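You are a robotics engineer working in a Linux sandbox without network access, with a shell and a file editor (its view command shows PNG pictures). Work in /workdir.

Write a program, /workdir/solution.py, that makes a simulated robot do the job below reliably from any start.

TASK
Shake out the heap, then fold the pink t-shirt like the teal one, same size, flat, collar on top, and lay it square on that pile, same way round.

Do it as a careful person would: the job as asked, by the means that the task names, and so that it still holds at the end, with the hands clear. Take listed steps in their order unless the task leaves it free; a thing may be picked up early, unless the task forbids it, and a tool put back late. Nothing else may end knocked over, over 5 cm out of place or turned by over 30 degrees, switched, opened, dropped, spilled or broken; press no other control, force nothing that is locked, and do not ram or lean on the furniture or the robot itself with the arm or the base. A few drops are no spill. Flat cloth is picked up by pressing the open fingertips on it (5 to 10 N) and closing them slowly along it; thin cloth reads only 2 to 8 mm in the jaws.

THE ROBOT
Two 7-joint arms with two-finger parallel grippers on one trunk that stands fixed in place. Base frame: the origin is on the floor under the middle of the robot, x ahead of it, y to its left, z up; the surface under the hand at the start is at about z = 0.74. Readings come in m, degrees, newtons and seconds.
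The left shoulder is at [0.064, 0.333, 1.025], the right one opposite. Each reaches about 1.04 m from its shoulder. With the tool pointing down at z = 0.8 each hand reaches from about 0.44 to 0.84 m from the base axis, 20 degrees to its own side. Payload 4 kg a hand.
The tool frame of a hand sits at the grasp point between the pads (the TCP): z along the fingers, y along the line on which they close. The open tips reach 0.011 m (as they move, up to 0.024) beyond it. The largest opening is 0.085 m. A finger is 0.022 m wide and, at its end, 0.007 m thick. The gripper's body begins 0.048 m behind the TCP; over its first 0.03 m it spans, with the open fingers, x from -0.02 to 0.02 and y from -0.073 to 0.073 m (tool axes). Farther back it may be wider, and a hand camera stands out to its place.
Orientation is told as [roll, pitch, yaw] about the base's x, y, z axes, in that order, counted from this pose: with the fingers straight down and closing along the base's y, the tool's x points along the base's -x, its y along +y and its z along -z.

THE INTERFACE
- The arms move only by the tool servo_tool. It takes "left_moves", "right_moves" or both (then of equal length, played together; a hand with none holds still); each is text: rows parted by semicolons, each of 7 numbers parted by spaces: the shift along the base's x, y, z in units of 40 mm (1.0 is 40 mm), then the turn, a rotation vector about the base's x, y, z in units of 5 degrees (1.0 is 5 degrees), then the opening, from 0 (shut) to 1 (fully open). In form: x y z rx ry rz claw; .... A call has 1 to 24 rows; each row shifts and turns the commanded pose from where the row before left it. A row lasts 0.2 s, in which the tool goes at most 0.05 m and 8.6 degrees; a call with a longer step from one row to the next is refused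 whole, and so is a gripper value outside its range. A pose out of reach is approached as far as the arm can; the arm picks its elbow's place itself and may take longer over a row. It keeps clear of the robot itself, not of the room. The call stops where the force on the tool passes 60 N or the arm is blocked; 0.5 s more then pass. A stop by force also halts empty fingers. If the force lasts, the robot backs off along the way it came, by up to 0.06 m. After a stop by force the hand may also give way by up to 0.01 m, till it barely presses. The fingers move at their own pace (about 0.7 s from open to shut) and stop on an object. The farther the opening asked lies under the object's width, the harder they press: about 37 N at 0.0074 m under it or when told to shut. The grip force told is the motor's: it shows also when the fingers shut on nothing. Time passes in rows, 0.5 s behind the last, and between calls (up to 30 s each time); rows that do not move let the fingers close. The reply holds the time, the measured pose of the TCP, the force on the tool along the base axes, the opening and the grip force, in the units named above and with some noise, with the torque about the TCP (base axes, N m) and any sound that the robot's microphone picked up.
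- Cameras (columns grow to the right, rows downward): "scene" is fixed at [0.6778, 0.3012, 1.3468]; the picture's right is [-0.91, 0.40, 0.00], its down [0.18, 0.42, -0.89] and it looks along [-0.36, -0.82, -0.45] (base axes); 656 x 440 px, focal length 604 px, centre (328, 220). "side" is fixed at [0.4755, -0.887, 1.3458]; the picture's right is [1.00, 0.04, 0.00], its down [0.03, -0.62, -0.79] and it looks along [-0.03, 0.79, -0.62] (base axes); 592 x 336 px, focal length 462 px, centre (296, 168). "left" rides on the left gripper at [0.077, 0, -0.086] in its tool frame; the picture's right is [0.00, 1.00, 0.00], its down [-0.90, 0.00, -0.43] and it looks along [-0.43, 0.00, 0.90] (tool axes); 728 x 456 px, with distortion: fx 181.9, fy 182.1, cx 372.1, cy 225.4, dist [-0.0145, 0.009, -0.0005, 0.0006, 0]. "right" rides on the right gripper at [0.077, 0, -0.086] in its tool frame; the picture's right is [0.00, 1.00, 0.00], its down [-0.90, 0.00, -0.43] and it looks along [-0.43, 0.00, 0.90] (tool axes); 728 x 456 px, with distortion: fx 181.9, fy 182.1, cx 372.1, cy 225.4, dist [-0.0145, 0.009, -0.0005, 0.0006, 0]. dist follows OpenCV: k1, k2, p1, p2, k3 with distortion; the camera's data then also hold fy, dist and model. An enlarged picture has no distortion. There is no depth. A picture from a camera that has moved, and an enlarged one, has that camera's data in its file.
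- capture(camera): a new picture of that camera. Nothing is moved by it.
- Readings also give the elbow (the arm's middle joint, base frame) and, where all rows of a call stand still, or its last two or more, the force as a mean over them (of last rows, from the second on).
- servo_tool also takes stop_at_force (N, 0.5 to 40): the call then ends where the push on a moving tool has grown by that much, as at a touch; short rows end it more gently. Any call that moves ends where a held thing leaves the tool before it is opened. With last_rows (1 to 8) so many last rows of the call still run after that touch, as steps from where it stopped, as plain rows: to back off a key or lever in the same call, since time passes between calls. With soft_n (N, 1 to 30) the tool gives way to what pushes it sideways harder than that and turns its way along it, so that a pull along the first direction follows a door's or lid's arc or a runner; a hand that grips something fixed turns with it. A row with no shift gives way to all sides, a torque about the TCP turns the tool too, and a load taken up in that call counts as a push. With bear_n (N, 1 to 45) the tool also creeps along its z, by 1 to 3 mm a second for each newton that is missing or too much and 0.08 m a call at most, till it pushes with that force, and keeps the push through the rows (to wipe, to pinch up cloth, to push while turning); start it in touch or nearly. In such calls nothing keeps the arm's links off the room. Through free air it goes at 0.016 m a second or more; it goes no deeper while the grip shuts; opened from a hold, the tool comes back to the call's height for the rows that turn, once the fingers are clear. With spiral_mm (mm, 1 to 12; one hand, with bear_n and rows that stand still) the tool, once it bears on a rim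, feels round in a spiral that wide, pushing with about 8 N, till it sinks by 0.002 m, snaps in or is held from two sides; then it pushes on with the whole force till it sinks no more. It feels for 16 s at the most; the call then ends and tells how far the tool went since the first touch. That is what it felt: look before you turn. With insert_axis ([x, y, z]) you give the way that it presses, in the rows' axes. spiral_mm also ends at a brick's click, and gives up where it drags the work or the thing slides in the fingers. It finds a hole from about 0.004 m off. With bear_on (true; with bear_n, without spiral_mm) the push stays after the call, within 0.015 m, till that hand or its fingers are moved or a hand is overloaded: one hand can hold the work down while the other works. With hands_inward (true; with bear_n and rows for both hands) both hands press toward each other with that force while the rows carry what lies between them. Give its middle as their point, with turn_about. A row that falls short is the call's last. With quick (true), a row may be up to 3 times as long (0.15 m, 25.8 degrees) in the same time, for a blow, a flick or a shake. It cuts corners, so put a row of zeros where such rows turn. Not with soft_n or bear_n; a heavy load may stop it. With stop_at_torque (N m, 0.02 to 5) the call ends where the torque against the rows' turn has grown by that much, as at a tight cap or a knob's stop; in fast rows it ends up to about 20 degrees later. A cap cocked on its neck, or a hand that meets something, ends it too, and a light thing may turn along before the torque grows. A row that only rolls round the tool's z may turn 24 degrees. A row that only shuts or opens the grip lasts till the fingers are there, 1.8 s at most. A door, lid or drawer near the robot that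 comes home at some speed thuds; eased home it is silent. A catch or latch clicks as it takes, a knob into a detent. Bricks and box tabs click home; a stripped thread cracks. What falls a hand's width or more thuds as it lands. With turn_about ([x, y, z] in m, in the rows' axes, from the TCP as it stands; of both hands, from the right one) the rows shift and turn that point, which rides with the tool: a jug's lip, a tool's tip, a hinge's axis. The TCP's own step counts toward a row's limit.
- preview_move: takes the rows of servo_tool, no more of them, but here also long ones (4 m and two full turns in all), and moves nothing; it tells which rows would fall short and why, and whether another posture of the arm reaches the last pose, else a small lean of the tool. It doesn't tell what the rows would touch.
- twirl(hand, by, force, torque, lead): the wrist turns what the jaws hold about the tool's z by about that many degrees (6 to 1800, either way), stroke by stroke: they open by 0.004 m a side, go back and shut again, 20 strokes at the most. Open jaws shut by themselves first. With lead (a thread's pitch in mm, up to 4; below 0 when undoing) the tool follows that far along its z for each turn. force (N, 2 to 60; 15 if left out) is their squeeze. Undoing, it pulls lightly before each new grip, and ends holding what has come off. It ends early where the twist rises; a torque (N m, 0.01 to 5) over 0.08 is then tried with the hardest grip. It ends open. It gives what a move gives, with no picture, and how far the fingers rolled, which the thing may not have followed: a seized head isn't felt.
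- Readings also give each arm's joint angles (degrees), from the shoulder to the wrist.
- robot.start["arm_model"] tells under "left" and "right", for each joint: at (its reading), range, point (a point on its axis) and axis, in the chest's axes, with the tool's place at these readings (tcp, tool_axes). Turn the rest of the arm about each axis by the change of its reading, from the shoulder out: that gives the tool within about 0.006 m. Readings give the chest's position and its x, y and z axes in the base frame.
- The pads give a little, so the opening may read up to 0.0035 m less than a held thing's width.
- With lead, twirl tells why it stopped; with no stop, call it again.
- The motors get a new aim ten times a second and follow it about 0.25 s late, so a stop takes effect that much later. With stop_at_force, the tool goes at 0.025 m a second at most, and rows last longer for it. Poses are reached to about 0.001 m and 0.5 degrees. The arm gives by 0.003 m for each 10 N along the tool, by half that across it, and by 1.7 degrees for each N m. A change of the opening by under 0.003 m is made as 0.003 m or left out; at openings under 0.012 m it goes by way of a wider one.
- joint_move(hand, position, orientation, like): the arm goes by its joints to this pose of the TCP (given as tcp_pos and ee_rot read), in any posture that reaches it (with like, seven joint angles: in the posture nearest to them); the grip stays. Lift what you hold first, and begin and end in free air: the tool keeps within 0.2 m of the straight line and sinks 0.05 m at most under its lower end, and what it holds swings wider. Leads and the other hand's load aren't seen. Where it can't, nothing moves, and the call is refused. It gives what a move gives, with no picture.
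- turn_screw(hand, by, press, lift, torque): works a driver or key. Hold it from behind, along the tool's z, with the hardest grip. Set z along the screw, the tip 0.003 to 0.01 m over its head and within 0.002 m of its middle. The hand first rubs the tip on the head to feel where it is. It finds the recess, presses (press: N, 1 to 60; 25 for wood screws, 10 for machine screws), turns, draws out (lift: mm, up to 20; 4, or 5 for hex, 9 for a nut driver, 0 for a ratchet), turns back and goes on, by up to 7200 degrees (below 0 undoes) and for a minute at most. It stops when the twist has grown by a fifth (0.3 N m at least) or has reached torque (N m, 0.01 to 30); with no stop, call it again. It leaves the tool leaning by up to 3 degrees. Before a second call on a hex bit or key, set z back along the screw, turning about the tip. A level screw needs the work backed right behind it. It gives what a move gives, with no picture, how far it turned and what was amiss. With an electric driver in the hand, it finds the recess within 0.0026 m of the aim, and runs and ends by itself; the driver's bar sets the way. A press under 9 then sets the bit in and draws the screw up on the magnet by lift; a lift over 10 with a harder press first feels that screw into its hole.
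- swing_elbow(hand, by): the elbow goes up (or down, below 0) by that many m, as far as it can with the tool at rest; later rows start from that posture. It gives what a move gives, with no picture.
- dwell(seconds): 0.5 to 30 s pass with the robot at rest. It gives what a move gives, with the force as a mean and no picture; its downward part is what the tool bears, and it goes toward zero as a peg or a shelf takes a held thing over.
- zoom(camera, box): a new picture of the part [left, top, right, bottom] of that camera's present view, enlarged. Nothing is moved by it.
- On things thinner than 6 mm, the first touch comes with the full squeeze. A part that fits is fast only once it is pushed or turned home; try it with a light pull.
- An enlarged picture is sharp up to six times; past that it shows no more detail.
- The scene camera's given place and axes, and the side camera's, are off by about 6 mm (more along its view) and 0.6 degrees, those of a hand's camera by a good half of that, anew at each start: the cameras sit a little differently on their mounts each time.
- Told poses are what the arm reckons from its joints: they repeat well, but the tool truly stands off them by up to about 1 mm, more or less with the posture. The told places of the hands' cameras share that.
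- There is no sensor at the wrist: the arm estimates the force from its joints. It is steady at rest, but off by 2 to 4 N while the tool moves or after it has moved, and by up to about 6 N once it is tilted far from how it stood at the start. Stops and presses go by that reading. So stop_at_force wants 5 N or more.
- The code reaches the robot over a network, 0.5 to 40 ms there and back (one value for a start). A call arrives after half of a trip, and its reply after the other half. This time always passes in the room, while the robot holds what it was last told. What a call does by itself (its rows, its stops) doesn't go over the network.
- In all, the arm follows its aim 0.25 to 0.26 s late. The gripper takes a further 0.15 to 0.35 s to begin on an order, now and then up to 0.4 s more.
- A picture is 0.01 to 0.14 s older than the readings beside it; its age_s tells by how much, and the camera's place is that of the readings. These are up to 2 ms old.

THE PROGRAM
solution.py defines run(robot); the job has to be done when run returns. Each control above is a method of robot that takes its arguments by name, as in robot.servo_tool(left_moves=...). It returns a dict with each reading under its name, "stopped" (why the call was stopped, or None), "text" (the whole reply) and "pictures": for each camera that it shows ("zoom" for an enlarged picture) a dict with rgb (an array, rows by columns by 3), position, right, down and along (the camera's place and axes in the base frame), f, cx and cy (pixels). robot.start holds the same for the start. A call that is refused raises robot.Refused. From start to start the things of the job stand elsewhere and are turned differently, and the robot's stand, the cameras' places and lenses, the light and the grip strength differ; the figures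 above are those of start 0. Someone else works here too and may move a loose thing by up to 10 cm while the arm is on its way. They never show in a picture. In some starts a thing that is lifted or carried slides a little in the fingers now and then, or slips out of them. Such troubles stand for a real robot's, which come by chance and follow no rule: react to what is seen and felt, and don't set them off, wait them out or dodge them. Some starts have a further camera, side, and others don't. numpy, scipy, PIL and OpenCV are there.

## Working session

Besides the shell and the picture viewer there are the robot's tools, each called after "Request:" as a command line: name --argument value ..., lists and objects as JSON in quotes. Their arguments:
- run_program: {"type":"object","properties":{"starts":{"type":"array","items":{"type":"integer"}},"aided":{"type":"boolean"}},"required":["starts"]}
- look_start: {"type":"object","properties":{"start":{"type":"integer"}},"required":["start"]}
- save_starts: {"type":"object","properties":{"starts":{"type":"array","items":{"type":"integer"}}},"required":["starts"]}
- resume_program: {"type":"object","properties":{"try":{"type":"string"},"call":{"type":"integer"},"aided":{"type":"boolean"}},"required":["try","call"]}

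Start 0 reads:
time: 0.0
left_tcp_pos: [0.3745, -0.0348, 1.043]
left_ee_rot: [0.0, 0.0, 0.0]
left_ft_force: [0.0, 0.0, 0.0]
left_torque: [0.0, 0.0, 0.0]
left_grip_width: 0.0851
left_gripper_force: 0.0
left_joint angles: [51.9, 24.1, 4.5, 76.2, -1.9, 79.7, 132.5]
left_elbow: [0.17, 0.198, 1.409]
right_tcp_pos: [0.3491, -0.5101, 1.0641]
right_ee_rot: [0.0, 0.0, 0.0]
right_ft_force: [0.0, 0.0, 0.0]
right_torque: [0.0, 0.0, 0.0]
right_grip_width: 0.0851
right_gripper_force: 0.1
right_joint angles: [-11.0, 4.4, 23.2, 98.9, -1.8, 77.1, -145.5]
right_elbow: [0.0929, -0.3419, 1.444]
chest position: [-0.0001, 0.0, 1.0248]
chest axes: [[1.0, 0.0, 0.0], [0.0, 1.0, 0.0], [0.0, 0.0, 1.0]]
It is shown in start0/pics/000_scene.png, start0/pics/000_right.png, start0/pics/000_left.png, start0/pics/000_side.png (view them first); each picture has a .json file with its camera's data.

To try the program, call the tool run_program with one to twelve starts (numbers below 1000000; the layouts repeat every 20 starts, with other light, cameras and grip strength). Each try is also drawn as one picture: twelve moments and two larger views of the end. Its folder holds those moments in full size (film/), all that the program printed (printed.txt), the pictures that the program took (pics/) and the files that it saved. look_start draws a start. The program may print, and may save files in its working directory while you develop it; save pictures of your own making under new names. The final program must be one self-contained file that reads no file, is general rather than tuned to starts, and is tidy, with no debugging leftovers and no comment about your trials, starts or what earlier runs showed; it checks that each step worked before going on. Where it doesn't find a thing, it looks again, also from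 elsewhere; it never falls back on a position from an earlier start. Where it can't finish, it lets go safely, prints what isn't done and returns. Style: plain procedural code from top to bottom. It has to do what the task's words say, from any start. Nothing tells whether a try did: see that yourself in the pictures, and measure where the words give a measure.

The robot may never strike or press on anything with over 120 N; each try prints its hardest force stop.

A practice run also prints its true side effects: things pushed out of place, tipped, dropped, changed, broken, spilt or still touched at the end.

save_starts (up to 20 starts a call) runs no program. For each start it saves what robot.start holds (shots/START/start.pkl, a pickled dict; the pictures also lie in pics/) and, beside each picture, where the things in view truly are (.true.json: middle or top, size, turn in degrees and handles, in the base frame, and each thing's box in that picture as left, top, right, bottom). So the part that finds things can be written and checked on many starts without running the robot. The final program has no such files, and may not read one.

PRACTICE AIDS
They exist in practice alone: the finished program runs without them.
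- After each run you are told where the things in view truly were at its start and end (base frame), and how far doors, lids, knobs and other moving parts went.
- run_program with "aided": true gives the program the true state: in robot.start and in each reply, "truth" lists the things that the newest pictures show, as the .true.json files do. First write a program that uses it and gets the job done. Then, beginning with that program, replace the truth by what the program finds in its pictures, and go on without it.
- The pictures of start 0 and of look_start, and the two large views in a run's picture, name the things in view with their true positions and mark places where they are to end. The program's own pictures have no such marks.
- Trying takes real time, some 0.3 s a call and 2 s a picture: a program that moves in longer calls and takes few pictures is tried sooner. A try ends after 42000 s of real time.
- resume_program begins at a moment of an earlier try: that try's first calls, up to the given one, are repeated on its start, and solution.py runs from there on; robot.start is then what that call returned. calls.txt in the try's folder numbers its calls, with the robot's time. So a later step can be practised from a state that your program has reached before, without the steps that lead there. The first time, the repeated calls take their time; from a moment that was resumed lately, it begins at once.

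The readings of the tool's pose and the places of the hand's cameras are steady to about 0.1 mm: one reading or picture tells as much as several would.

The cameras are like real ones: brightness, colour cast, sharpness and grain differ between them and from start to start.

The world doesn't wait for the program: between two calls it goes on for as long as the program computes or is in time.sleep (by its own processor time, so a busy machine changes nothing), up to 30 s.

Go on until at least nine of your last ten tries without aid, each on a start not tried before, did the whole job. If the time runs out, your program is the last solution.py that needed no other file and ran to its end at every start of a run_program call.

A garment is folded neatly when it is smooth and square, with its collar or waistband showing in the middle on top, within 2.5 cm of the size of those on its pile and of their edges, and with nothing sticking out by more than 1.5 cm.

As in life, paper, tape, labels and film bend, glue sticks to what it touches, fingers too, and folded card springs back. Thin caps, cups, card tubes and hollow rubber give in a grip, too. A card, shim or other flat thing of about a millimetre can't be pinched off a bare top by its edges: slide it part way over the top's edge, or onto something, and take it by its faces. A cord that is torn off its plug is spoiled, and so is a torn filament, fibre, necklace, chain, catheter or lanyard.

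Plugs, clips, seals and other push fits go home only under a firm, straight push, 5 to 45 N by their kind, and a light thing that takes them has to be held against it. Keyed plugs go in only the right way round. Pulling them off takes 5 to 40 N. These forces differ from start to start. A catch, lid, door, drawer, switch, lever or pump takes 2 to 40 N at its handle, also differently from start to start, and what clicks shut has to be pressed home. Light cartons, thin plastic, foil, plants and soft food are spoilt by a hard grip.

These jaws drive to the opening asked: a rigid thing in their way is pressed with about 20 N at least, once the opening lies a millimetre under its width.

```bash
cd /workdir; ls -laR . | head -50; cat start0/pics/*.json; nproc; free -g; python3 -c "import cv2, numpy, scipy; print(cv2.__version__, numpy.__version__, scipy.__version__)"; pip list 2>/dev/null
```

```text
.:
total 16
drwxr-xr-x  4 agent agent 4096 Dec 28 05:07 .
drwxr-xr-x 22 root  root  4096 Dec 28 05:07 ..
drwxr-xr-x  2 agent agent 4096 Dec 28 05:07 pics
drwxr-xr-x  3 agent agent 4096 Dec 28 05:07 start0

./pics:
total 8
drwxr-xr-x 2 agent agent 4096 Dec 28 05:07 .
drwxr-xr-x 4 agent agent 4096 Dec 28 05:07 ..

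./start0:
total 12
drwxr-xr-x 3 agent agent 4096 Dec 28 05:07 .
drwxr-xr-x 4 agent agent 4096 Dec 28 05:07 ..
drwxr-xr-x 2 agent agent 4096 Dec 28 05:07 pics

./start0/pics:
total 1340
drwxr-xr-x 2 agent agent   4096 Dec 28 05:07 .
drwxr-xr-x 3 agent agent   4096 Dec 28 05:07 ..
-rw-r--r-- 1 agent agent    276 Jan  1  1970 000_left.json
-rw-r--r-- 1 agent agent 366624 Jan  1  1970 000_left.png
-rw-r--r-- 1 agent agent    274 Jan  1  1970 000_right.json
-rw-r--r-- 1 agent agent 426029 Jan  1  1970 000_right.png
-rw-r--r-- 1 agent agent    196 Jan  1  1970 000_scene.json
-rw-r--r-- 1 agent agent 302745 Jan  1  1970 000_scene.png
-rw-r--r-- 1 agent agent    196 Jan  1  1970 000_side.json
-rw-r--r-- 1 agent agent 245465 Jan  1  1970 000_side.png
{"position": [0.2979, -0.0356, 1.1299], "right": [0.0024, 1.0, -0.0015], "down": [0.9027, -0.0015, 0.4303], "along": [0.4303, -0.0024, -0.9027], "f": 181.9, "cx": 372.1, "cy": 225.4, "fy": 182.1, "dist": [-0.0145, 0.009, -0.0005, 0.0006, 0], "model": "radial", "age_s": 0.041}{"position": [0.2722, -0.5103, 1.15], "right": [0.0018, 1.0, -0.0012], "down": [0.9027, -0.0011, 0.4301], "along": [0.4301, -0.0019, -0.9027], "f": 181.9, "cx": 372.1, "cy": 225.4, "fy": 182.1, "dist": [-0.0145, 0.009, -0.0005, 0.0006, 0], "model": "radial", "age_s": 0.023}{"position": [0.6778, 0.3012, 1.3468], "right": [-0.9149, 0.4038, 0.0], "down": [0.1833, 0.4153, -0.891], "along": [-0.3598, -0.8152, -0.454], "f": 604.4, "cx": 328.0, "cy": 220.0, "age_s": 0.048}{"position": [0.4755, -0.887, 1.3458], "right": [0.9992, 0.0411, 0.0], "down": [0.0253, -0.6151, -0.788], "along": [-0.0324, 0.7873, -0.6157], "f": 461.6, "cx": 296.0, "cy": 168.0, "age_s": 0.051}2
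               total        used        free      shared  buff/cache   available
Mem:               3           0           3           0           0           3
Swap:              0           0           0
4.12.0 2.3.5 1.16.1
```

View /workdir/start0/pics/000_scene.png

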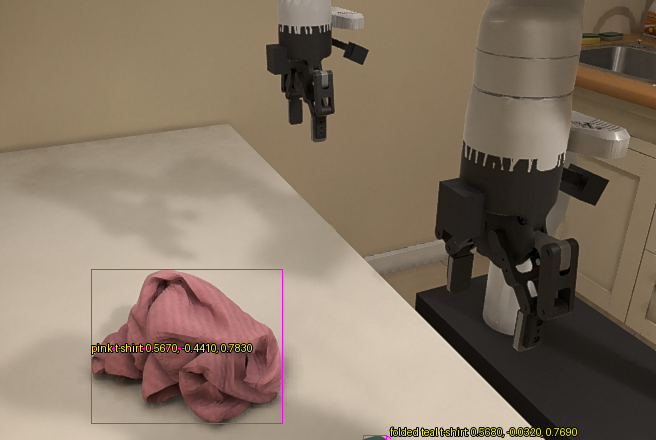

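View /workdir/start0/pics/000_right.png

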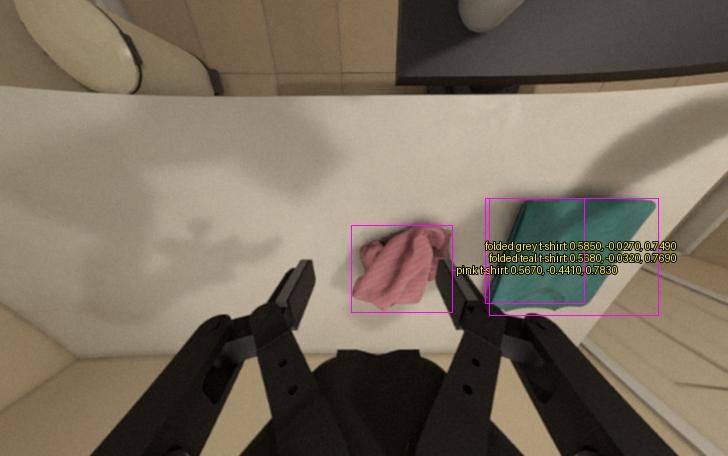

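View /workdir/start0/pics/000_left.png

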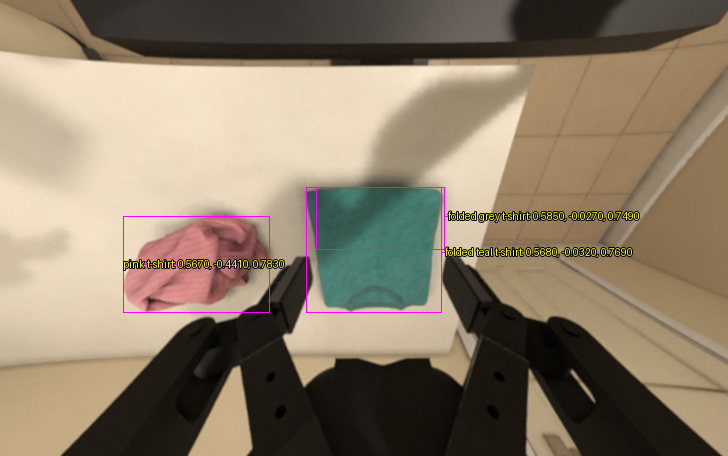

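View /workdir/start0/pics/000_side.png

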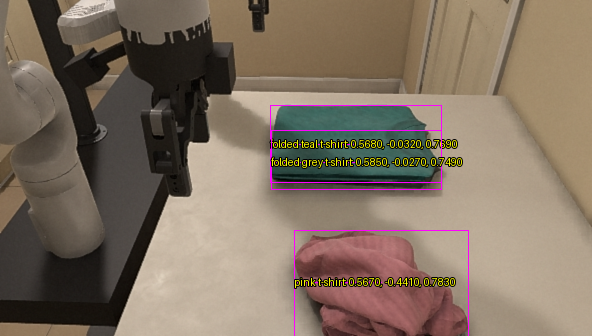

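Request:
save_starts --starts '[0,1,2,3,4,5,6,7,8,9,10,11,12,13,14,15,16,17,18,19]'

```text
shots/0: start.pkl, pics/000_scene.true.json, pics/000_right.true.json, pics/000_left.true.json, pics/000_side.true.json
shots/1: start.pkl, pics/000_scene.true.json, pics/000_right.true.json, pics/000_left.true.json, pics/000_side.true.json
shots/2: start.pkl, pics/000_scene.true.json, pics/000_right.true.json, pics/000_left.true.json, pics/000_side.true.json
shots/3: start.pkl, pics/000_scene.true.json, pics/000_right.true.json, pics/000_left.true.json, pics/000_side.true.json
shots/4: start.pkl, pics/000_scene.true.json, pics/000_right.true.json, pics/000_left.true.json, pics/000_side.true.json
shots/5: start.pkl, pics/000_scene.true.json, pics/000_right.true.json, pics/000_left.true.json, pics/000_side.true.json
shots/6: start.pkl, pics/000_scene.true.json, pics/000_right.true.json, pics/000_left.true.json, pics/000_side.true.json
shots/7: start.pkl, pics/000_scene.true.json, pics/000_right.true.json, pics/000_left.true.json, pics/000_side.true.json
shots/8: start.pkl, pics/000_scene.true.json, pics/000_right.true.json, pics/000_left.true.json, pics/000_side.true.json
shots/9: start.pkl, pics/000_scene.true.json, pics/000_right.true.json, pics/000_left.true.json, pics/000_side.true.json
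shots/10: start.pkl, pics/000_scene.true.json, pics/000_right.true.json, pics/000_left.true.json, pics/000_side.true.json
shots/11: start.pkl, pics/000_scene.true.json, pics/000_right.true.json, pics/000_left.true.json, pics/000_side.true.json
shots/12: start.pkl, pics/000_scene.true.json, pics/000_right.true.json, pics/000_left.true.json, pics/000_side.true.json
shots/13: start.pkl, pics/000_scene.true.json, pics/000_right.true.json, pics/000_left.true.json, pics/000_side.true.json
shots/14: start.pkl, pics/000_scene.true.json, pics/000_right.true.json, pics/000_left.true.json, pics/000_side.true.json
shots/15: start.pkl, pics/000_scene.true.json, pics/000_right.true.json, pics/000_left.true.json, pics/000_side.true.json
shots/16: start.pkl, pics/000_scene.true.json, pics/000_right.true.json, pics/000_left.true.json, pics/000_side.true.json
shots/17: start.pkl, pics/000_scene.true.json, pics/000_right.true.json, pics/000_left.true.json, pics/000_side.true.json
shots/18: start.pkl, pics/000_scene.true.json, pics/000_right.true.json, pics/000_left.true.json, pics/000_side.true.json
shots/19: start.pkl, pics/000_scene.true.json, pics/000_right.true.json, pics/000_left.true.json, pics/000_side.true.json
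```

```bash
cd /workdir; cat shots/0/pics/000_left.true.json; echo; python3 -c "
import pickle, json, numpy as np
s=pickle.load(open('shots/0/start.pkl','rb'))
for k,v in s.items():
    if k=='pictures': print(k,{c:{kk:(vv if kk!='rgb' else vv.shape) for kk,vv in p.items()} for c,p in v.items()})
    else: print(k,v)
"; ls shots/*/pics | grep -c side.png; which gcc g++ cc clang; python3 --version; python3 -c "import mujoco" ; python3 -c "import numba"; python3 -c "import matplotlib"; python3 -c "import torch"; python3 -c "import sklearn"; python3 -c "import skimage"; df -h /workdir
```

```text
{"time_s": 0.0, "things": [{"name": "pink t-shirt", "centre": [0.567, -0.441, 0.783], "corners": [[0.454, -0.373, 0.762], [0.599, -0.562, 0.822], [0.71, -0.485, 0.748], [0.573, -0.301, 0.746]], "top_z": 0.881, "own_corners": [[0.682, -0.456, 0.742], [0.623, -0.431, 0.741], [0.58, -0.311, 0.751], [0.625, -0.389, 0.741]], "lies_open": 0.13, "neck": [0.498, -0.409, 0.763], "box": [123, 216, 269, 312]}, {"name": "folded teal t-shirt", "centre": [0.568, -0.032, 0.769], "size": [0.286, 0.372, 0.02], "yaw": -89.0, "tilt": 0, "foot_top_z": [0.76, 0.779], "box": [306, 187, 441, 312]}, {"name": "folded grey t-shirt", "centre": [0.585, -0.027, 0.749], "size": [0.286, 0.372, 0.02], "yaw": -92.0, "tilt": 0, "foot_top_z": [0.736, 0.762], "box": [316, 187, 444, 249]}]}
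stopped None
text time: 0.0
left_tcp_pos: [0.3745, -0.0348, 1.043]
left_ee_rot: [0.0, 0.0, 0.0]
left_ft_force: [0.0, 0.0, 0.0]
left_torque: [0.0, 0.0, 0.0]
left_grip_width: 0.0851
left_gripper_force: 0.0
left_joint angles: [51.9, 24.1, 4.5, 76.2, -1.9, 79.7, 132.5]
left_elbow: [0.17, 0.198, 1.409]
right_tcp_pos: [0.3491, -0.5101, 1.0641]
right_ee_rot: [0.0, 0.0, 0.0]
right_ft_force: [0.0, 0.0, 0.0]
right_torque: [0.0, 0.0, 0.0]
right_grip_width: 0.0851
right_gripper_force: 0.1
right_joint angles: [-11.0, 4.4, 23.2, 98.9, -1.8, 77.1, -145.5]
right_elbow: [0.0929, -0.3419, 1.444]
chest position: [-0.0001, 0.0, 1.0248]
chest axes: [[1.0, 0.0, 0.0], [0.0, 1.0, 0.0], [0.0, 0.0, 1.0]]
time 0.0
left_tcp_pos [0.3745, -0.0348, 1.043]
left_ee_rot [0.0, 0.0, 0.0]
left_ft_force [0.0, 0.0, 0.0]
left_torque [0.0, 0.0, 0.0]
left_grip_width 0.0851
left_gripper_force 0.0
left_joint angles [51.9, 24.1, 4.5, 76.2, -1.9, 79.7, 132.5]
left_elbow [0.17, 0.198, 1.409]
right_tcp_pos [0.3491, -0.5101, 1.0641]
right_ee_rot [0.0, 0.0, 0.0]
right_ft_force [0.0, 0.0, 0.0]
right_torque [0.0, 0.0, 0.0]
right_grip_width 0.0851
right_gripper_force 0.1
right_joint angles [-11.0, 4.4, 23.2, 98.9, -1.8, 77.1, -145.5]
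right_elbow [0.0929, -0.3419, 1.444]
chest position [-0.0001, 0.0, 1.0248]
chest axes [[1.0, 0.0, 0.0], [0.0, 1.0, 0.0], [0.0, 0.0, 1.0]]
pictures {'scene': {'position': array([0.6778, 0.3012, 1.3468]), 'right': array([-0.9149,  0.4038,  0.    ]), 'down': array([ 0.1833,  0.4153, -0.891 ]), 'along': array([-0.3598, -0.8152, -0.454 ]), 'f': 604.4, 'cx': 328.0, 'cy': 220.0, 'age_s': 0.048, 'rgb': (440, 656, 3)}, 'right': {'position': array([ 0.2722, -0.5103,  1.15  ]), 'right': array([ 0.0018,  1.    , -0.0012]), 'down': array([ 0.9027, -0.0011,  0.4301]), 'along': array([ 0.4301, -0.0019, -0.9027]), 'f': 181.9, 'cx': 372.1, 'cy': 225.4, 'fy': 182.1, 'dist': array([-0.0145,  0.009 , -0.0005,  0.0006,  0.    ]), 'model': 'radial', 'age_s': 0.023, 'rgb': (456, 728, 3)}, 'left': {'position': array([ 0.2979, -0.0356,  1.1299]), 'right': array([ 0.0024,  1.    , -0.0015]), 'down': array([ 0.9027, -0.0015,  0.4303]), 'along': array([ 0.4303, -0.0024, -0.9027]), 'f': 181.9, 'cx': 372.1, 'cy': 225.4, 'fy': 182.1, 'dist': array([-0.0145,  0.009 , -0.0005,  0.0006,  0.    ]), 'model': 'radial', 'age_s': 0.041, 'rgb': (456, 728, 3)}, 'side': {'position': array([ 0.4755, -0.887 ,  1.3458]), 'right': array([0.9992, 0.0411, 0.    ]), 'down': array([ 0.0253, -0.6151, -0.788 ]), 'along': array([-0.0324,  0.7873, -0.6157]), 'f': 461.6, 'cx': 296.0, 'cy': 168.0, 'age_s': 0.051, 'rgb': (336, 592, 3)}}
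arm_model {'left': {'at': [51.92, 24.08, 4.46, 76.23, -1.85, 79.74, 132.52], 'range': [[-175.0, 175.0], [-126.0, 126.0], [-175.0, 175.0], [2.0, 145.0], [-175.0, 175.0], [-117.0, 117.0], [-175.0, 175.0]], 'point': [[0.06, 0.33, -0.1284], [0.0642, 0.3333, 0.0], [0.1222, 0.2697, 0.1921], [0.1704, 0.1978, 0.3839], [0.3042, 0.0423, 0.3467], [0.3745, -0.0347, 0.3279], [0.3744, -0.0349, 0.1604]], 'axis': [[0.0, 0.0, -1.0], [0.7872, 0.6167, 0.0], [0.2516, -0.3212, 0.913], [0.741, 0.6708, 0.0317], [0.6646, -0.7258, -0.1777], [0.7375, 0.6754, -0.0001], [0.0002, -0.0003, -1.0]], 'slides': [False, False, False, False, False, False, False], 'tcp': [0.3744, -0.0349, 0.0184], 'tool_axes': [[-1.0, 0.0007, -0.0002], [0.0007, 1.0, -0.0003], [0.0002, -0.0003, -1.0]]}, 'right': {'at': [-10.99, 4.35, 23.18, 98.93, -1.77, 77.09, -145.52], 'range': [[-175.0, 175.0], [-126.0, 126.0], [-175.0, 175.0], [2.0, 145.0], [-175.0, 175.0], [-117.0, 117.0], [-175.0, 175.0]], 'point': [[0.06, -0.33, -0.1284], [0.059, -0.3353, 0.0], [0.0734, -0.3446, 0.2098], [0.0927, -0.3423, 0.4194], [0.2637, -0.4521, 0.3725], [0.3488, -0.5105, 0.3488], [0.3489, -0.5103, 0.1814]], 'axis': [[0.0, 0.0, 1.0], [0.1906, 0.9817, 0.0], [-0.0745, 0.0145, -0.9971], [0.5605, 0.8276, -0.0299], [-0.8032, 0.5521, 0.2237], [0.5665, 0.8241, 0.0002], [0.0001, -0.0003, 1.0]], 'slides': [False, False, False, False, False, False, False], 'tcp': [0.3489, -0.5102, 0.0393], 'tool_axes': [[-1.0, 0.0004, 0.0001], [0.0004, 1.0, 0.0003], [-0.0001, 0.0003, -1.0]]}}
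20
Python 3.13.15
Filesystem      Size  Used Avail Use% Mounted on
/dev/vda        252G  1.5G   80G   2% /which: no gcc in (/usr/local/sbin:/usr/local/bin:/usr/sbin:/usr/bin:/sbin:/bin)
which: no g++ in (/usr/local/sbin:/usr/local/bin:/usr/sbin:/usr/bin:/sbin:/bin)
which: no cc in (/usr/local/sbin:/usr/local/bin:/usr/sbin:/usr/bin:/sbin:/bin)
which: no clang in (/usr/local/sbin:/usr/local/bin:/usr/sbin:/usr/bin:/sbin:/bin)
Traceback (most recent call last):
  File "<string>", line 1, in <module>
    import numba
ModuleNotFoundError: No module named 'numba'
Traceback (most recent call last):
  File "<string>", line 1, in <module>
    import matplotlib
ModuleNotFoundError: No module named 'matplotlib'
Traceback (most recent call last):
  File "<string>", line 1, in <module>
    import torch
ModuleNotFoundError: No module named 'torch'
Traceback (most recent call last):
  File "<string>", line 1, in <module>
    import sklearn
ModuleNotFoundError: No module named 'sklearn'
Traceback (most recent call last):
  File "<string>", line 1, in <module>
    import skimage
ModuleNotFoundError: No module named 'skimage'
```

```bash
cd /workdir; python3 -c "
import pickle, json, numpy as np, glob
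for i in range(20):
    s=pickle.load(open(f'shots/{i}/start.pkl','rb'))
    d={}
    for f in glob.glob(f'shots/{i}/pics/*.true.json'):
        j=json.load(open(f))
        for t in (j if isinstance(j,list) else j.get('things',[])):
            d[t['name']]={k:v for k,v in t.items() if k not in('box','name')}
    print(i,list(s['pictures']),s['left_tcp_pos'],s['right_tcp_pos'],s['chest position'] if 'chest position' in s else '')
    for k,v in d.items(): print('    ',k,v)
"
```

```text
0 ['scene', 'right', 'left', 'side'] [0.3745, -0.0348, 1.043] [0.3491, -0.5101, 1.0641] [-0.0001, 0.0, 1.0248]
     pink t-shirt {'centre': [0.567, -0.441, 0.783], 'corners': [[0.454, -0.373, 0.762], [0.599, -0.562, 0.822], [0.71, -0.485, 0.748], [0.573, -0.301, 0.746]], 'top_z': 0.881, 'own_corners': [[0.682, -0.456, 0.742], [0.623, -0.431, 0.741], [0.58, -0.311, 0.751], [0.625, -0.389, 0.741]], 'lies_open': 0.13, 'neck': [0.498, -0.409, 0.763]}
     folded teal t-shirt {'centre': [0.568, -0.032, 0.769], 'size': [0.286, 0.372, 0.02], 'yaw': -89.0, 'tilt': 0, 'foot_top_z': [0.76, 0.779]}
     folded grey t-shirt {'centre': [0.585, -0.027, 0.749], 'size': [0.286, 0.372, 0.02], 'yaw': -92.0, 'tilt': 0, 'foot_top_z': [0.736, 0.762]}
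1 ['scene', 'right', 'left', 'side'] [0.5375, -0.081, 1.0158] [0.4905, -0.5191, 1.0324] [0.0, -0.0001, 1.0249]
     pink t-shirt {'centre': [0.562, -0.433, 0.781], 'corners': [[0.423, -0.478, 0.753], [0.623, -0.528, 0.793], [0.679, -0.355, 0.742], [0.509, -0.326, 0.751]], 'top_z': 0.881, 'own_corners': [[0.425, -0.475, 0.742], [0.552, -0.418, 0.741], [0.535, -0.546, 0.743], [0.46, -0.408, 0.741]], 'lies_open': 0.13, 'neck': [0.682, -0.362, 0.749]}
     folded teal t-shirt {'centre': [0.497, -0.03, 0.769], 'size': [0.286, 0.372, 0.02], 'yaw': -98.0, 'tilt': 0, 'foot_top_z': [0.76, 0.779]}
     folded grey t-shirt {'centre': [0.513, -0.03, 0.749], 'size': [0.286, 0.372, 0.02], 'yaw': -101.0, 'tilt': 0, 'foot_top_z': [0.736, 0.762]}
2 ['scene', 'right', 'left', 'side'] [0.4511, -0.0887, 1.0611] [0.3665, -0.5659, 1.0797] [-0.0001, 0.0001, 1.0247]
     pink t-shirt {'centre': [0.562, -0.433, 0.781], 'corners': [[0.423, -0.478, 0.753], [0.623, -0.528, 0.793], [0.679, -0.355, 0.742], [0.498, -0.332, 0.747]], 'top_z': 0.881, 'own_corners': [[0.425, -0.474, 0.742], [0.552, -0.418, 0.741], [0.535, -0.545, 0.743], [0.46, -0.408, 0.741]], 'lies_open': 0.13, 'neck': [0.682, -0.362, 0.749]}
     folded teal t-shirt {'centre': [0.552, -0.091, 0.769], 'size': [0.286, 0.372, 0.02], 'yaw': -67.0, 'tilt': 0, 'foot_top_z': [0.76, 0.779]}
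     folded grey t-shirt {'centre': [0.562, -0.088, 0.749], 'size': [0.286, 0.372, 0.02], 'yaw': -70.0, 'tilt': 0, 'foot_top_z': [0.736, 0.762]}
3 ['scene', 'right', 'left', 'side'] [0.3755, -0.008, 1.0425] [0.3687, -0.5683, 1.0483] [-0.0001, 0.0, 1.0249]
     pink t-shirt {'centre': [0.547, -0.435, 0.783], 'corners': [[0.423, -0.443, 0.822], [0.477, -0.567, 0.748], [0.684, -0.468, 0.746], [0.636, -0.337, 0.762]], 'top_z': 0.881, 'own_corners': [[0.511, -0.545, 0.742], [0.547, -0.492, 0.741], [0.673, -0.472, 0.751], [0.587, -0.501, 0.741]], 'lies_open': 0.13, 'neck': [0.593, -0.373, 0.763]}
     folded teal t-shirt {'centre': [0.526, -0.01, 0.769], 'size': [0.286, 0.372, 0.02], 'yaw': -104.0, 'tilt': 0, 'foot_top_z': [0.76, 0.779]}
     folded grey t-shirt {'centre': [0.541, -0.004, 0.749], 'size': [0.286, 0.372, 0.02], 'yaw': -107.0, 'tilt': 0, 'foot_top_z': [0.736, 0.762]}
4 ['scene', 'right', 'left', 'side'] [0.3755, -0.0217, 1.0143] [0.4068, -0.5661, 1.1216] [0.0, -0.0, 1.0246]
     pink t-shirt {'centre': [0.563, -0.432, 0.781], 'corners': [[0.456, -0.38, 0.747], [0.469, -0.543, 0.753], [0.666, -0.48, 0.793], [0.621, -0.304, 0.742]], 'top_z': 0.881, 'own_corners': [[0.469, -0.539, 0.742], [0.547, -0.424, 0.741], [0.6, -0.541, 0.743], [0.464, -0.464, 0.741]], 'lies_open': 0.13, 'neck': [0.628, -0.308, 0.749]}
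     folded teal t-shirt {'centre': [0.497, -0.068, 0.769], 'size': [0.286, 0.372, 0.02], 'yaw': -70.0, 'tilt': 0, 'foot_top_z': [0.76, 0.779]}
     folded grey t-shirt {'centre': [0.508, -0.062, 0.749], 'size': [0.286, 0.372, 0.02], 'yaw': -73.0, 'tilt': 0, 'foot_top_z': [0.736, 0.762]}
5 ['scene', 'right', 'left', 'side'] [0.5429, -0.0278, 1.0644] [0.2944, -0.4564, 1.0777] [0.0001, -0.0001, 1.0248]
     pink t-shirt {'centre': [0.55, -0.438, 0.783], 'corners': [[0.435, -0.485, 0.822], [0.525, -0.586, 0.748], [0.689, -0.426, 0.746], [0.603, -0.318, 0.762]], 'top_z': 0.881, 'own_corners': [[0.55, -0.554, 0.742], [0.568, -0.492, 0.741], [0.681, -0.434, 0.751], [0.609, -0.489, 0.741]], 'lies_open': 0.13, 'neck': [0.573, -0.365, 0.763]}
     folded teal t-shirt {'centre': [0.526, -0.003, 0.769], 'size': [0.286, 0.372, 0.02], 'yaw': -83.0, 'tilt': 0, 'foot_top_z': [0.76, 0.779]}
     folded grey t-shirt {'centre': [0.54, 0.01, 0.749], 'size': [0.286, 0.372, 0.02], 'yaw': -86.0, 'tilt': 0, 'foot_top_z': [0.736, 0.762]}
6 ['scene', 'right', 'left', 'side'] [0.454, -0.0744, 1.068] [0.4658, -0.5366, 1.013] [0.0002, 0.0, 1.0248]
     pink t-shirt {'centre': [0.557, -0.432, 0.781], 'corners': [[0.458, -0.487, 0.793], [0.627, -0.553, 0.742], [0.661, -0.375, 0.747], [0.521, -0.291, 0.753]], 'top_z': 0.881, 'own_corners': [[0.524, -0.293, 0.742], [0.572, -0.423, 0.741], [0.446, -0.398, 0.743], [0.588, -0.332, 0.741]], 'lies_open': 0.13, 'neck': [0.62, -0.556, 0.749]}
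     folded teal t-shirt {'centre': [0.488, 0.023, 0.769], 'size': [0.286, 0.372, 0.02], 'yaw': -92.0, 'tilt': 0, 'foot_top_z': [0.76, 0.779]}
     folded grey t-shirt {'centre': [0.505, 0.024, 0.749], 'size': [0.286, 0.372, 0.02], 'yaw': -94.0, 'tilt': 0, 'foot_top_z': [0.736, 0.762]}
7 ['scene', 'right', 'left', 'side'] [0.5378, -0.0783, 1.0205] [0.4283, -0.4577, 1.1006] [0.0001, -0.0001, 1.0249]
     pink t-shirt {'centre': [0.568, -0.419, 0.783], 'corners': [[0.437, -0.469, 0.746], [0.55, -0.549, 0.762], [0.665, -0.342, 0.822], [0.551, -0.27, 0.748]], 'top_z': 0.881, 'own_corners': [[0.535, -0.308, 0.742], [0.535, -0.372, 0.741], [0.443, -0.46, 0.751], [0.497, -0.387, 0.741]], 'lies_open': 0.13, 'neck': [0.566, -0.496, 0.763]}
     folded teal t-shirt {'centre': [0.425, -0.076, 0.769], 'size': [0.286, 0.372, 0.02], 'yaw': -94.0, 'tilt': 0, 'foot_top_z': [0.76, 0.779]}
     folded grey t-shirt {'centre': [0.442, -0.078, 0.749], 'size': [0.286, 0.372, 0.02], 'yaw': -96.0, 'tilt': 0, 'foot_top_z': [0.736, 0.762]}
8 ['scene', 'right', 'left', 'side'] [0.3767, -0.0077, 1.0389] [0.391, -0.5474, 1.075] [-0.0001, 0.0001, 1.0249]
     pink t-shirt {'centre': [0.574, -0.429, 0.783], 'corners': [[0.455, -0.355, 0.746], [0.459, -0.493, 0.762], [0.694, -0.461, 0.822], [0.683, -0.326, 0.748]], 'top_z': 0.881, 'own_corners': [[0.643, -0.337, 0.742], [0.592, -0.375, 0.741], [0.466, -0.354, 0.751], [0.557, -0.354, 0.741]], 'lies_open': 0.13, 'neck': [0.511, -0.474, 0.763]}
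     folded teal t-shirt {'centre': [0.485, -0.056, 0.769], 'size': [0.286, 0.372, 0.02], 'yaw': -84.0, 'tilt': 0, 'foot_top_z': [0.76, 0.779]}
     folded grey t-shirt {'centre': [0.5, -0.045, 0.749], 'size': [0.286, 0.372, 0.02], 'yaw': -87.0, 'tilt': 0, 'foot_top_z': [0.736, 0.762]}
9 ['scene', 'right', 'left', 'side'] [0.4533, -0.0768, 1.061] [0.5025, -0.5601, 1.0347] [-0.0001, -0.0001, 1.0248]
     pink t-shirt {'centre': [0.557, -0.443, 0.783], 'corners': [[0.491, -0.548, 0.822], [0.623, -0.577, 0.748], [0.663, -0.351, 0.746], [0.529, -0.314, 0.762]], 'top_z': 0.881, 'own_corners': [[0.625, -0.536, 0.742], [0.603, -0.476, 0.741], [0.66, -0.362, 0.751], [0.634, -0.449, 0.741]], 'lies_open': 0.13, 'neck': [0.532, -0.37, 0.763]}
     folded teal t-shirt {'centre': [0.55, -0.046, 0.769], 'size': [0.286, 0.372, 0.02], 'yaw': -103.0, 'tilt': 0, 'foot_top_z': [0.76, 0.779]}
     folded grey t-shirt {'centre': [0.565, -0.041, 0.749], 'size': [0.286, 0.372, 0.02], 'yaw': -106.0, 'tilt': 0, 'foot_top_z': [0.736, 0.762]}
10 ['scene', 'right', 'left', 'side'] [0.3758, -0.0177, 1.1103] [0.256, -0.3817, 1.0971] [0.0, -0.0, 1.0248]
     pink t-shirt {'centre': [0.559, -0.434, 0.781], 'corners': [[0.425, -0.377, 0.753], [0.527, -0.542, 0.771], [0.699, -0.451, 0.742], [0.59, -0.318, 0.751]], 'top_z': 0.881, 'own_corners': [[0.429, -0.376, 0.742], [0.561, -0.416, 0.741], [0.466, -0.501, 0.743], [0.499, -0.348, 0.741]], 'lies_open': 0.13, 'neck': [0.697, -0.458, 0.749]}
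     folded teal t-shirt {'centre': [0.539, -0.011, 0.769], 'size': [0.286, 0.372, 0.02], 'yaw': -78.0, 'tilt': 0, 'foot_top_z': [0.76, 0.779]}
     folded grey t-shirt {'centre': [0.551, 0.002, 0.749], 'size': [0.286, 0.372, 0.02], 'yaw': -80.0, 'tilt': 0, 'foot_top_z': [0.736, 0.762]}
11 ['scene', 'right', 'left', 'side'] [0.3731, -0.0471, 1.0778] [0.4962, -0.5576, 1.0691] [-0.0002, 0.0002, 1.0249]
     pink t-shirt {'centre': [0.566, -0.442, 0.783], 'corners': [[0.463, -0.36, 0.762], [0.581, -0.566, 0.822], [0.702, -0.504, 0.748], [0.59, -0.304, 0.746]], 'top_z': 0.881, 'own_corners': [[0.678, -0.472, 0.742], [0.622, -0.439, 0.741], [0.595, -0.314, 0.751], [0.629, -0.398, 0.741]], 'lies_open': 0.13, 'neck': [0.501, -0.401, 0.763]}
     folded teal t-shirt {'centre': [0.485, -0.059, 0.769], 'size': [0.286, 0.372, 0.02], 'yaw': -78.0, 'tilt': 0, 'foot_top_z': [0.76, 0.779]}
     folded grey t-shirt {'centre': [0.498, -0.047, 0.749], 'size': [0.286, 0.372, 0.02], 'yaw': -80.0, 'tilt': 0, 'foot_top_z': [0.736, 0.762]}
12 ['scene', 'right', 'left', 'side'] [0.4545, -0.0691, 1.0288] [0.3503, -0.5117, 1.0572] [0.0, -0.0, 1.0248]
     pink t-shirt {'centre': [0.555, -0.417, 0.783], 'corners': [[0.418, -0.356, 0.748], [0.53, -0.556, 0.746], [0.658, -0.5, 0.762], [0.539, -0.294, 0.822]], 'top_z': 0.881, 'own_corners': [[0.443, -0.388, 0.742], [0.498, -0.421, 0.741], [0.525, -0.546, 0.751], [0.491, -0.462, 0.741]], 'lies_open': 0.13, 'neck': [0.619, -0.459, 0.763]}
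     folded teal t-shirt {'centre': [0.455, -0.013, 0.769], 'size': [0.286, 0.372, 0.02], 'yaw': -90.0, 'tilt': 0, 'foot_top_z': [0.76, 0.779]}
     folded grey t-shirt {'centre': [0.472, -0.009, 0.749], 'size': [0.286, 0.372, 0.02], 'yaw': -92.0, 'tilt': 0, 'foot_top_z': [0.736, 0.762]}
13 ['scene', 'right', 'left', 'side'] [0.542, -0.032, 1.0951] [0.512, -0.5308, 1.038] [0.0, -0.0, 1.0247]
     pink t-shirt {'centre': [0.569, -0.419, 0.783], 'corners': [[0.434, -0.459, 0.746], [0.547, -0.547, 0.771], [0.672, -0.351, 0.822], [0.564, -0.27, 0.748]], 'top_z': 0.881, 'own_corners': [[0.545, -0.306, 0.742], [0.54, -0.37, 0.741], [0.441, -0.45, 0.751], [0.501, -0.382, 0.741]], 'lies_open': 0.13, 'neck': [0.56, -0.496, 0.763]}
     folded teal t-shirt {'centre': [0.582, -0.086, 0.769], 'size': [0.286, 0.372, 0.02], 'yaw': -84.0, 'tilt': 0, 'foot_top_z': [0.76, 0.779]}
     folded grey t-shirt {'centre': [0.596, -0.075, 0.749], 'size': [0.286, 0.372, 0.02], 'yaw': -87.0, 'tilt': 0, 'foot_top_z': [0.736, 0.762]}
14 ['scene', 'right', 'left', 'side'] [0.3745, -0.0378, 1.0991] [0.3371, -0.4901, 1.0927] [-0.0, 0.0001, 1.0248]
     pink t-shirt {'centre': [0.556, -0.443, 0.783], 'corners': [[0.484, -0.544, 0.822], [0.614, -0.581, 0.748], [0.668, -0.358, 0.746], [0.531, -0.316, 0.771]], 'top_z': 0.881, 'own_corners': [[0.618, -0.54, 0.742], [0.6, -0.478, 0.741], [0.665, -0.368, 0.751], [0.633, -0.453, 0.741]], 'lies_open': 0.13, 'neck': [0.536, -0.368, 0.763]}
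     folded teal t-shirt {'centre': [0.557, -0.047, 0.769], 'size': [0.286, 0.372, 0.02], 'yaw': -70.0, 'tilt': 0, 'foot_top_z': [0.76, 0.779]}
     folded grey t-shirt {'centre': [0.567, -0.041, 0.749], 'size': [0.286, 0.372, 0.02], 'yaw': -73.0, 'tilt': 0, 'foot_top_z': [0.736, 0.762]}
15 ['scene', 'right', 'left', 'side'] [0.4517, -0.0853, 1.0886] [0.394, -0.5341, 1.1233] [-0.0, 0.0001, 1.0248]
     pink t-shirt {'centre': [0.552, -0.441, 0.783], 'corners': [[0.454, -0.517, 0.822], [0.567, -0.59, 0.748], [0.684, -0.392, 0.746], [0.571, -0.311, 0.762]], 'top_z': 0.881, 'own_corners': [[0.583, -0.552, 0.742], [0.584, -0.488, 0.741], [0.678, -0.402, 0.751], [0.622, -0.474, 0.741]], 'lies_open': 0.13, 'neck': [0.555, -0.364, 0.763]}
     folded teal t-shirt {'centre': [0.542, -0.03, 0.769], 'size': [0.286, 0.372, 0.02], 'yaw': -101.0, 'tilt': 0, 'foot_top_z': [0.76, 0.779]}
     folded grey t-shirt {'centre': [0.557, -0.027, 0.749], 'size': [0.286, 0.372, 0.02], 'yaw': -104.0, 'tilt': 0, 'foot_top_z': [0.736, 0.762]}
16 ['scene', 'right', 'left', 'side'] [0.376, -0.0153, 1.1005] [0.3682, -0.4917, 1.016] [0.0, 0.0002, 1.0248]
     pink t-shirt {'centre': [0.561, -0.416, 0.783], 'corners': [[0.472, -0.525, 0.746], [0.611, -0.539, 0.762], [0.608, -0.301, 0.822], [0.473, -0.295, 0.748]], 'top_z': 0.881, 'own_corners': [[0.478, -0.336, 0.742], [0.51, -0.392, 0.741], [0.473, -0.514, 0.751], [0.484, -0.424, 0.741]], 'lies_open': 0.13, 'neck': [0.598, -0.484, 0.763]}
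     folded teal t-shirt {'centre': [0.508, 0.05, 0.769], 'size': [0.286, 0.372, 0.02], 'yaw': -89.0, 'tilt': 0, 'foot_top_z': [0.76, 0.779]}
     folded grey t-shirt {'centre': [0.525, 0.055, 0.749], 'size': [0.286, 0.372, 0.02], 'yaw': -91.0, 'tilt': 0, 'foot_top_z': [0.736, 0.762]}
17 ['scene', 'right', 'left', 'side'] [0.3757, -0.0235, 1.1115] [0.4227, -0.472, 1.124] [-0.0, -0.0001, 1.0248]
     pink t-shirt {'centre': [0.57, -0.42, 0.783], 'corners': [[0.431, -0.442, 0.746], [0.525, -0.544, 0.762], [0.682, -0.366, 0.822], [0.585, -0.272, 0.748]], 'top_z': 0.881, 'own_corners': [[0.562, -0.305, 0.742], [0.548, -0.368, 0.741], [0.439, -0.434, 0.751], [0.508, -0.374, 0.741]], 'lies_open': 0.13, 'neck': [0.552, -0.495, 0.763]}
     folded teal t-shirt {'centre': [0.578, 0.038, 0.769], 'size': [0.286, 0.372, 0.02], 'yaw': -88.0, 'tilt': 0, 'foot_top_z': [0.76, 0.779]}
     folded grey t-shirt {'centre': [0.595, 0.044, 0.749], 'size': [0.286, 0.372, 0.02], 'yaw': -91.0, 'tilt': 0, 'foot_top_z': [0.736, 0.762]}
18 ['scene', 'right', 'left', 'side'] [0.3737, -0.043, 0.9922] [0.4157, -0.4692, 1.1142] [-0.0001, -0.0002, 1.0246]
     pink t-shirt {'centre': [0.558, -0.427, 0.781], 'corners': [[0.472, -0.354, 0.793], [0.468, -0.536, 0.742], [0.647, -0.506, 0.747], [0.677, -0.345, 0.753]], 'top_z': 0.881, 'own_corners': [[0.677, -0.349, 0.742], [0.571, -0.439, 0.741], [0.551, -0.312, 0.743], [0.662, -0.422, 0.741]], 'lies_open': 0.13, 'neck': [0.462, -0.53, 0.749]}
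     folded teal t-shirt {'centre': [0.54, -0.057, 0.769], 'size': [0.286, 0.372, 0.02], 'yaw': -73.0, 'tilt': 0, 'foot_top_z': [0.76, 0.779]}
     folded grey t-shirt {'centre': [0.551, -0.049, 0.749], 'size': [0.286, 0.372, 0.02], 'yaw': -75.0, 'tilt': 0, 'foot_top_z': [0.736, 0.762]}
19 ['scene', 'right', 'left', 'side'] [0.4535, -0.079, 1.1128] [0.423, -0.5584, 1.1187] [-0.0, -0.0001, 1.0248]
     pink t-shirt {'centre': [0.569, -0.44, 0.783], 'corners': [[0.445, -0.396, 0.762], [0.625, -0.551, 0.822], [0.718, -0.454, 0.748], [0.547, -0.301, 0.746]], 'top_z': 0.881, 'own_corners': [[0.685, -0.431, 0.742], [0.622, -0.418, 0.741], [0.555, -0.309, 0.751], [0.615, -0.377, 0.741]], 'lies_open': 0.13, 'neck': [0.495, -0.422, 0.763]}
     folded teal t-shirt {'centre': [0.511, 0.013, 0.769], 'size': [0.286, 0.372, 0.02], 'yaw': -92.0, 'tilt': 0, 'foot_top_z': [0.76, 0.779]}
     folded grey t-shirt {'centre': [0.528, 0.014, 0.749], 'size': [0.286, 0.372, 0.02], 'yaw': -95.0, 'tilt': 0, 'foot_top_z': [0.736, 0.762]}
```

```bash
mkdir -p /workdir/dev /workdir/view; cd /workdir; cat > dev/util.py <<'EOF'
import numpy as np, cv2, json, pickle, glob
def load(png):
    c=json.load(open(png[:-4]+'.json'))
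    c={k:(np.array(v) if isinstance(v,list) else v) for k,v in c.items()}
    c['rgb']=cv2.imread(png)[:,:,::-1].copy()
    return c
def project(c,P):
    P=np.asarray(P,float); d=P-np.asarray(c['position'])
    z=d@np.asarray(c['along']); z=np.where(z>1e-3,z,np.nan)
    x=d@np.asarray(c['right'])/z; y=d@np.asarray(c['down'])/z
    if 'dist' in c and c['dist'] is not None:
        k1,k2,p1,p2,k3=c['dist']; r2=x*x+y*y; r2=np.where(r2>7,np.nan,r2)
        s=1+k1*r2+k2*r2*r2+k3*r2**3
        x,y=x*s+2*p1*x*y+p2*(r2+2*x*x), y*s+p1*(r2+2*y*y)+2*p2*x*y
    return np.stack([c['f']*x+c['cx'],c.get('fy',c['f'])*y+c['cy']],-1)
def ortho(c,z,x0=0.1,x1=1.0,y0=-1.5,y1=0.5,res=0.002):
    xs=np.arange(x1,x0,-res); ys=np.arange(y1,y0,-res)
    X,Y=np.meshgrid(xs,ys,indexing='ij')
    uv=np.nan_to_num(project(c,np.stack([X,Y,np.full_like(X,z)],-1)),nan=-9).astype(np.float32)
    return cv2.remap(c['rgb'],uv[...,0],uv[...,1],cv2.INTER_LINEAR)
def grid(im,x1=1.0,y1=0.5,res=0.002,step=0.1):
    im=im.copy()
    for x in np.arange(np.floor(x1/step)*step,x1-im.shape[0]*res,-step):
        r=int(round((x1-x)/res)); cv2.line(im,(0,r),(8,r),(255,255,0),1); cv2.putText(im,f'{x:.1f}',(10,r+4),0,0.35,(255,255,0),1)
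    for y in np.arange(np.floor(y1/step)*step,y1-im.shape[1]*res,-step):
        r=int(round((y1-y)/res)); cv2.line(im,(r,0),(r,8),(255,255,0),1); cv2.putText(im,f'{y:.1f}',(r-12,20),0,0.35,(255,255,0),1)
    return im
def save(name,rgb): cv2.imwrite(name,np.ascontiguousarray(rgb[:,:,::-1]))
def tile(ims,n,w=None):
    if w: ims=[cv2.resize(i,(w,int(i.shape[0]*w/i.shape[1])),interpolation=cv2.INTER_AREA) for i in ims]
    H=max(i.shape[0] for i in ims);W=max(i.shape[1] for i in ims)
    out=np.zeros((H*((len(ims)+n-1)//n),W*n,3),np.uint8)
    for k,i in enumerate(ims): out[k//n*H:k//n*H+i.shape[0],k%n*W:k%n*W+i.shape[1]]=i
    return out
EOF
cd dev; python3 -c "
from util import *
ims=[]
for i in [0,1,4,7,12,13,16,17]:
    s=pickle.load(open(f'../shots/{i}/start.pkl','rb'))
    a=ortho(s['pictures']['left'],0.74,x1=1.1,x0=0.0,y0=-1.7,res=0.003);b=ortho(s['pictures']['right'],0.74,x1=1.1,x0=0.0,y0=-1.7,res=0.003)
    k=int(0.75/0.003); b[:,:k]=a[:,:k]
    ims.append(grid(b,x1=1.1,res=0.003))
save('../view/a.png',tile(ims,2))
ims=[]
for i in range(12):
    s=pickle.load(open(f'../shots/{i}/start.pkl','rb'))
    ims+= [s['pictures']['scene']['rgb'],s['pictures']['side']['rgb']]
    print(i,s['pictures']['scene']['position'],s['pictures']['scene']['along'],s['pictures']['side']['position'],s['pictures']['side']['along'],s['pictures']['left']['f'],s['pictures']['left']['rgb'].shape)
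save('../view/b.png',tile(ims,6,260))
"
```

```text
0 [0.6778 0.3012 1.3468] [-0.3598 -0.8152 -0.454 ] [ 0.4755 -0.887   1.3458] [-0.0324  0.7873 -0.6157] 181.9 (456, 728, 3)
1 [ 0.769  -0.8215  1.2804] [-0.4111  0.7366 -0.5371] [0.8311 0.1796 1.2811] [-0.518  -0.7429 -0.4241] 181.9 (456, 728, 3)
2 [0.6866 0.0835 1.5188] [-0.3449 -0.6093 -0.714 ] [-0.0573 -0.4855  1.442 ] [ 0.8004 -0.0307 -0.5987] 181.9 (456, 728, 3)
3 [-0.2582 -0.7177  1.6853] [ 0.6423  0.4043 -0.6512] [0.573  0.254  1.4566] [-0.2187 -0.7389 -0.6373] 181.9 (456, 728, 3)
4 [ 0.6571 -0.7676  1.5297] [-0.3489  0.5458 -0.7618] [0.728  0.3303 1.318 ] [-0.422  -0.8127 -0.4018] 181.9 (456, 728, 3)
5 [0.7751 0.1332 1.4823] [-0.4206 -0.6013 -0.6793] [ 0.4338 -0.7795  1.4619] [ 0.0382  0.637  -0.7699] 181.9 (456, 728, 3)
6 [0.7429 0.1922 1.3601] [-0.4339 -0.7385 -0.5161] [ 0.0335 -0.6375  1.4029] [ 0.6474  0.4573 -0.6097] 181.9 (456, 728, 3)
7 [0.7158 0.2769 1.3127] [-0.33   -0.8371 -0.4363] [ 0.2289 -0.8137  1.3122] [ 0.3952  0.7447 -0.5378] 181.9 (456, 728, 3)
8 [0.6789 0.2612 1.4405] [-0.3534 -0.7376 -0.5754] [ 0.4985 -0.8532  1.4398] [-0.0095  0.7115 -0.7026] 181.9 (456, 728, 3)
9 [ 0.0407 -0.6931  1.3913] [ 0.638   0.4923 -0.5921] [0.6418 0.0726 1.5168] [-0.2647 -0.5742 -0.7748] 181.9 (456, 728, 3)
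10 [ 0.4869 -0.7942  1.4506] [-0.1076  0.6483 -0.7538] [0.5551 0.3273 1.4519] [-0.1741 -0.8227 -0.5411] 181.9 (456, 728, 3)
11 [0.8637 0.1747 1.365 ] [-0.6051 -0.6124 -0.5088] [-0.0178 -0.5591  1.4563] [ 0.7449  0.2293 -0.6265] 181.9 (456, 728, 3)
```

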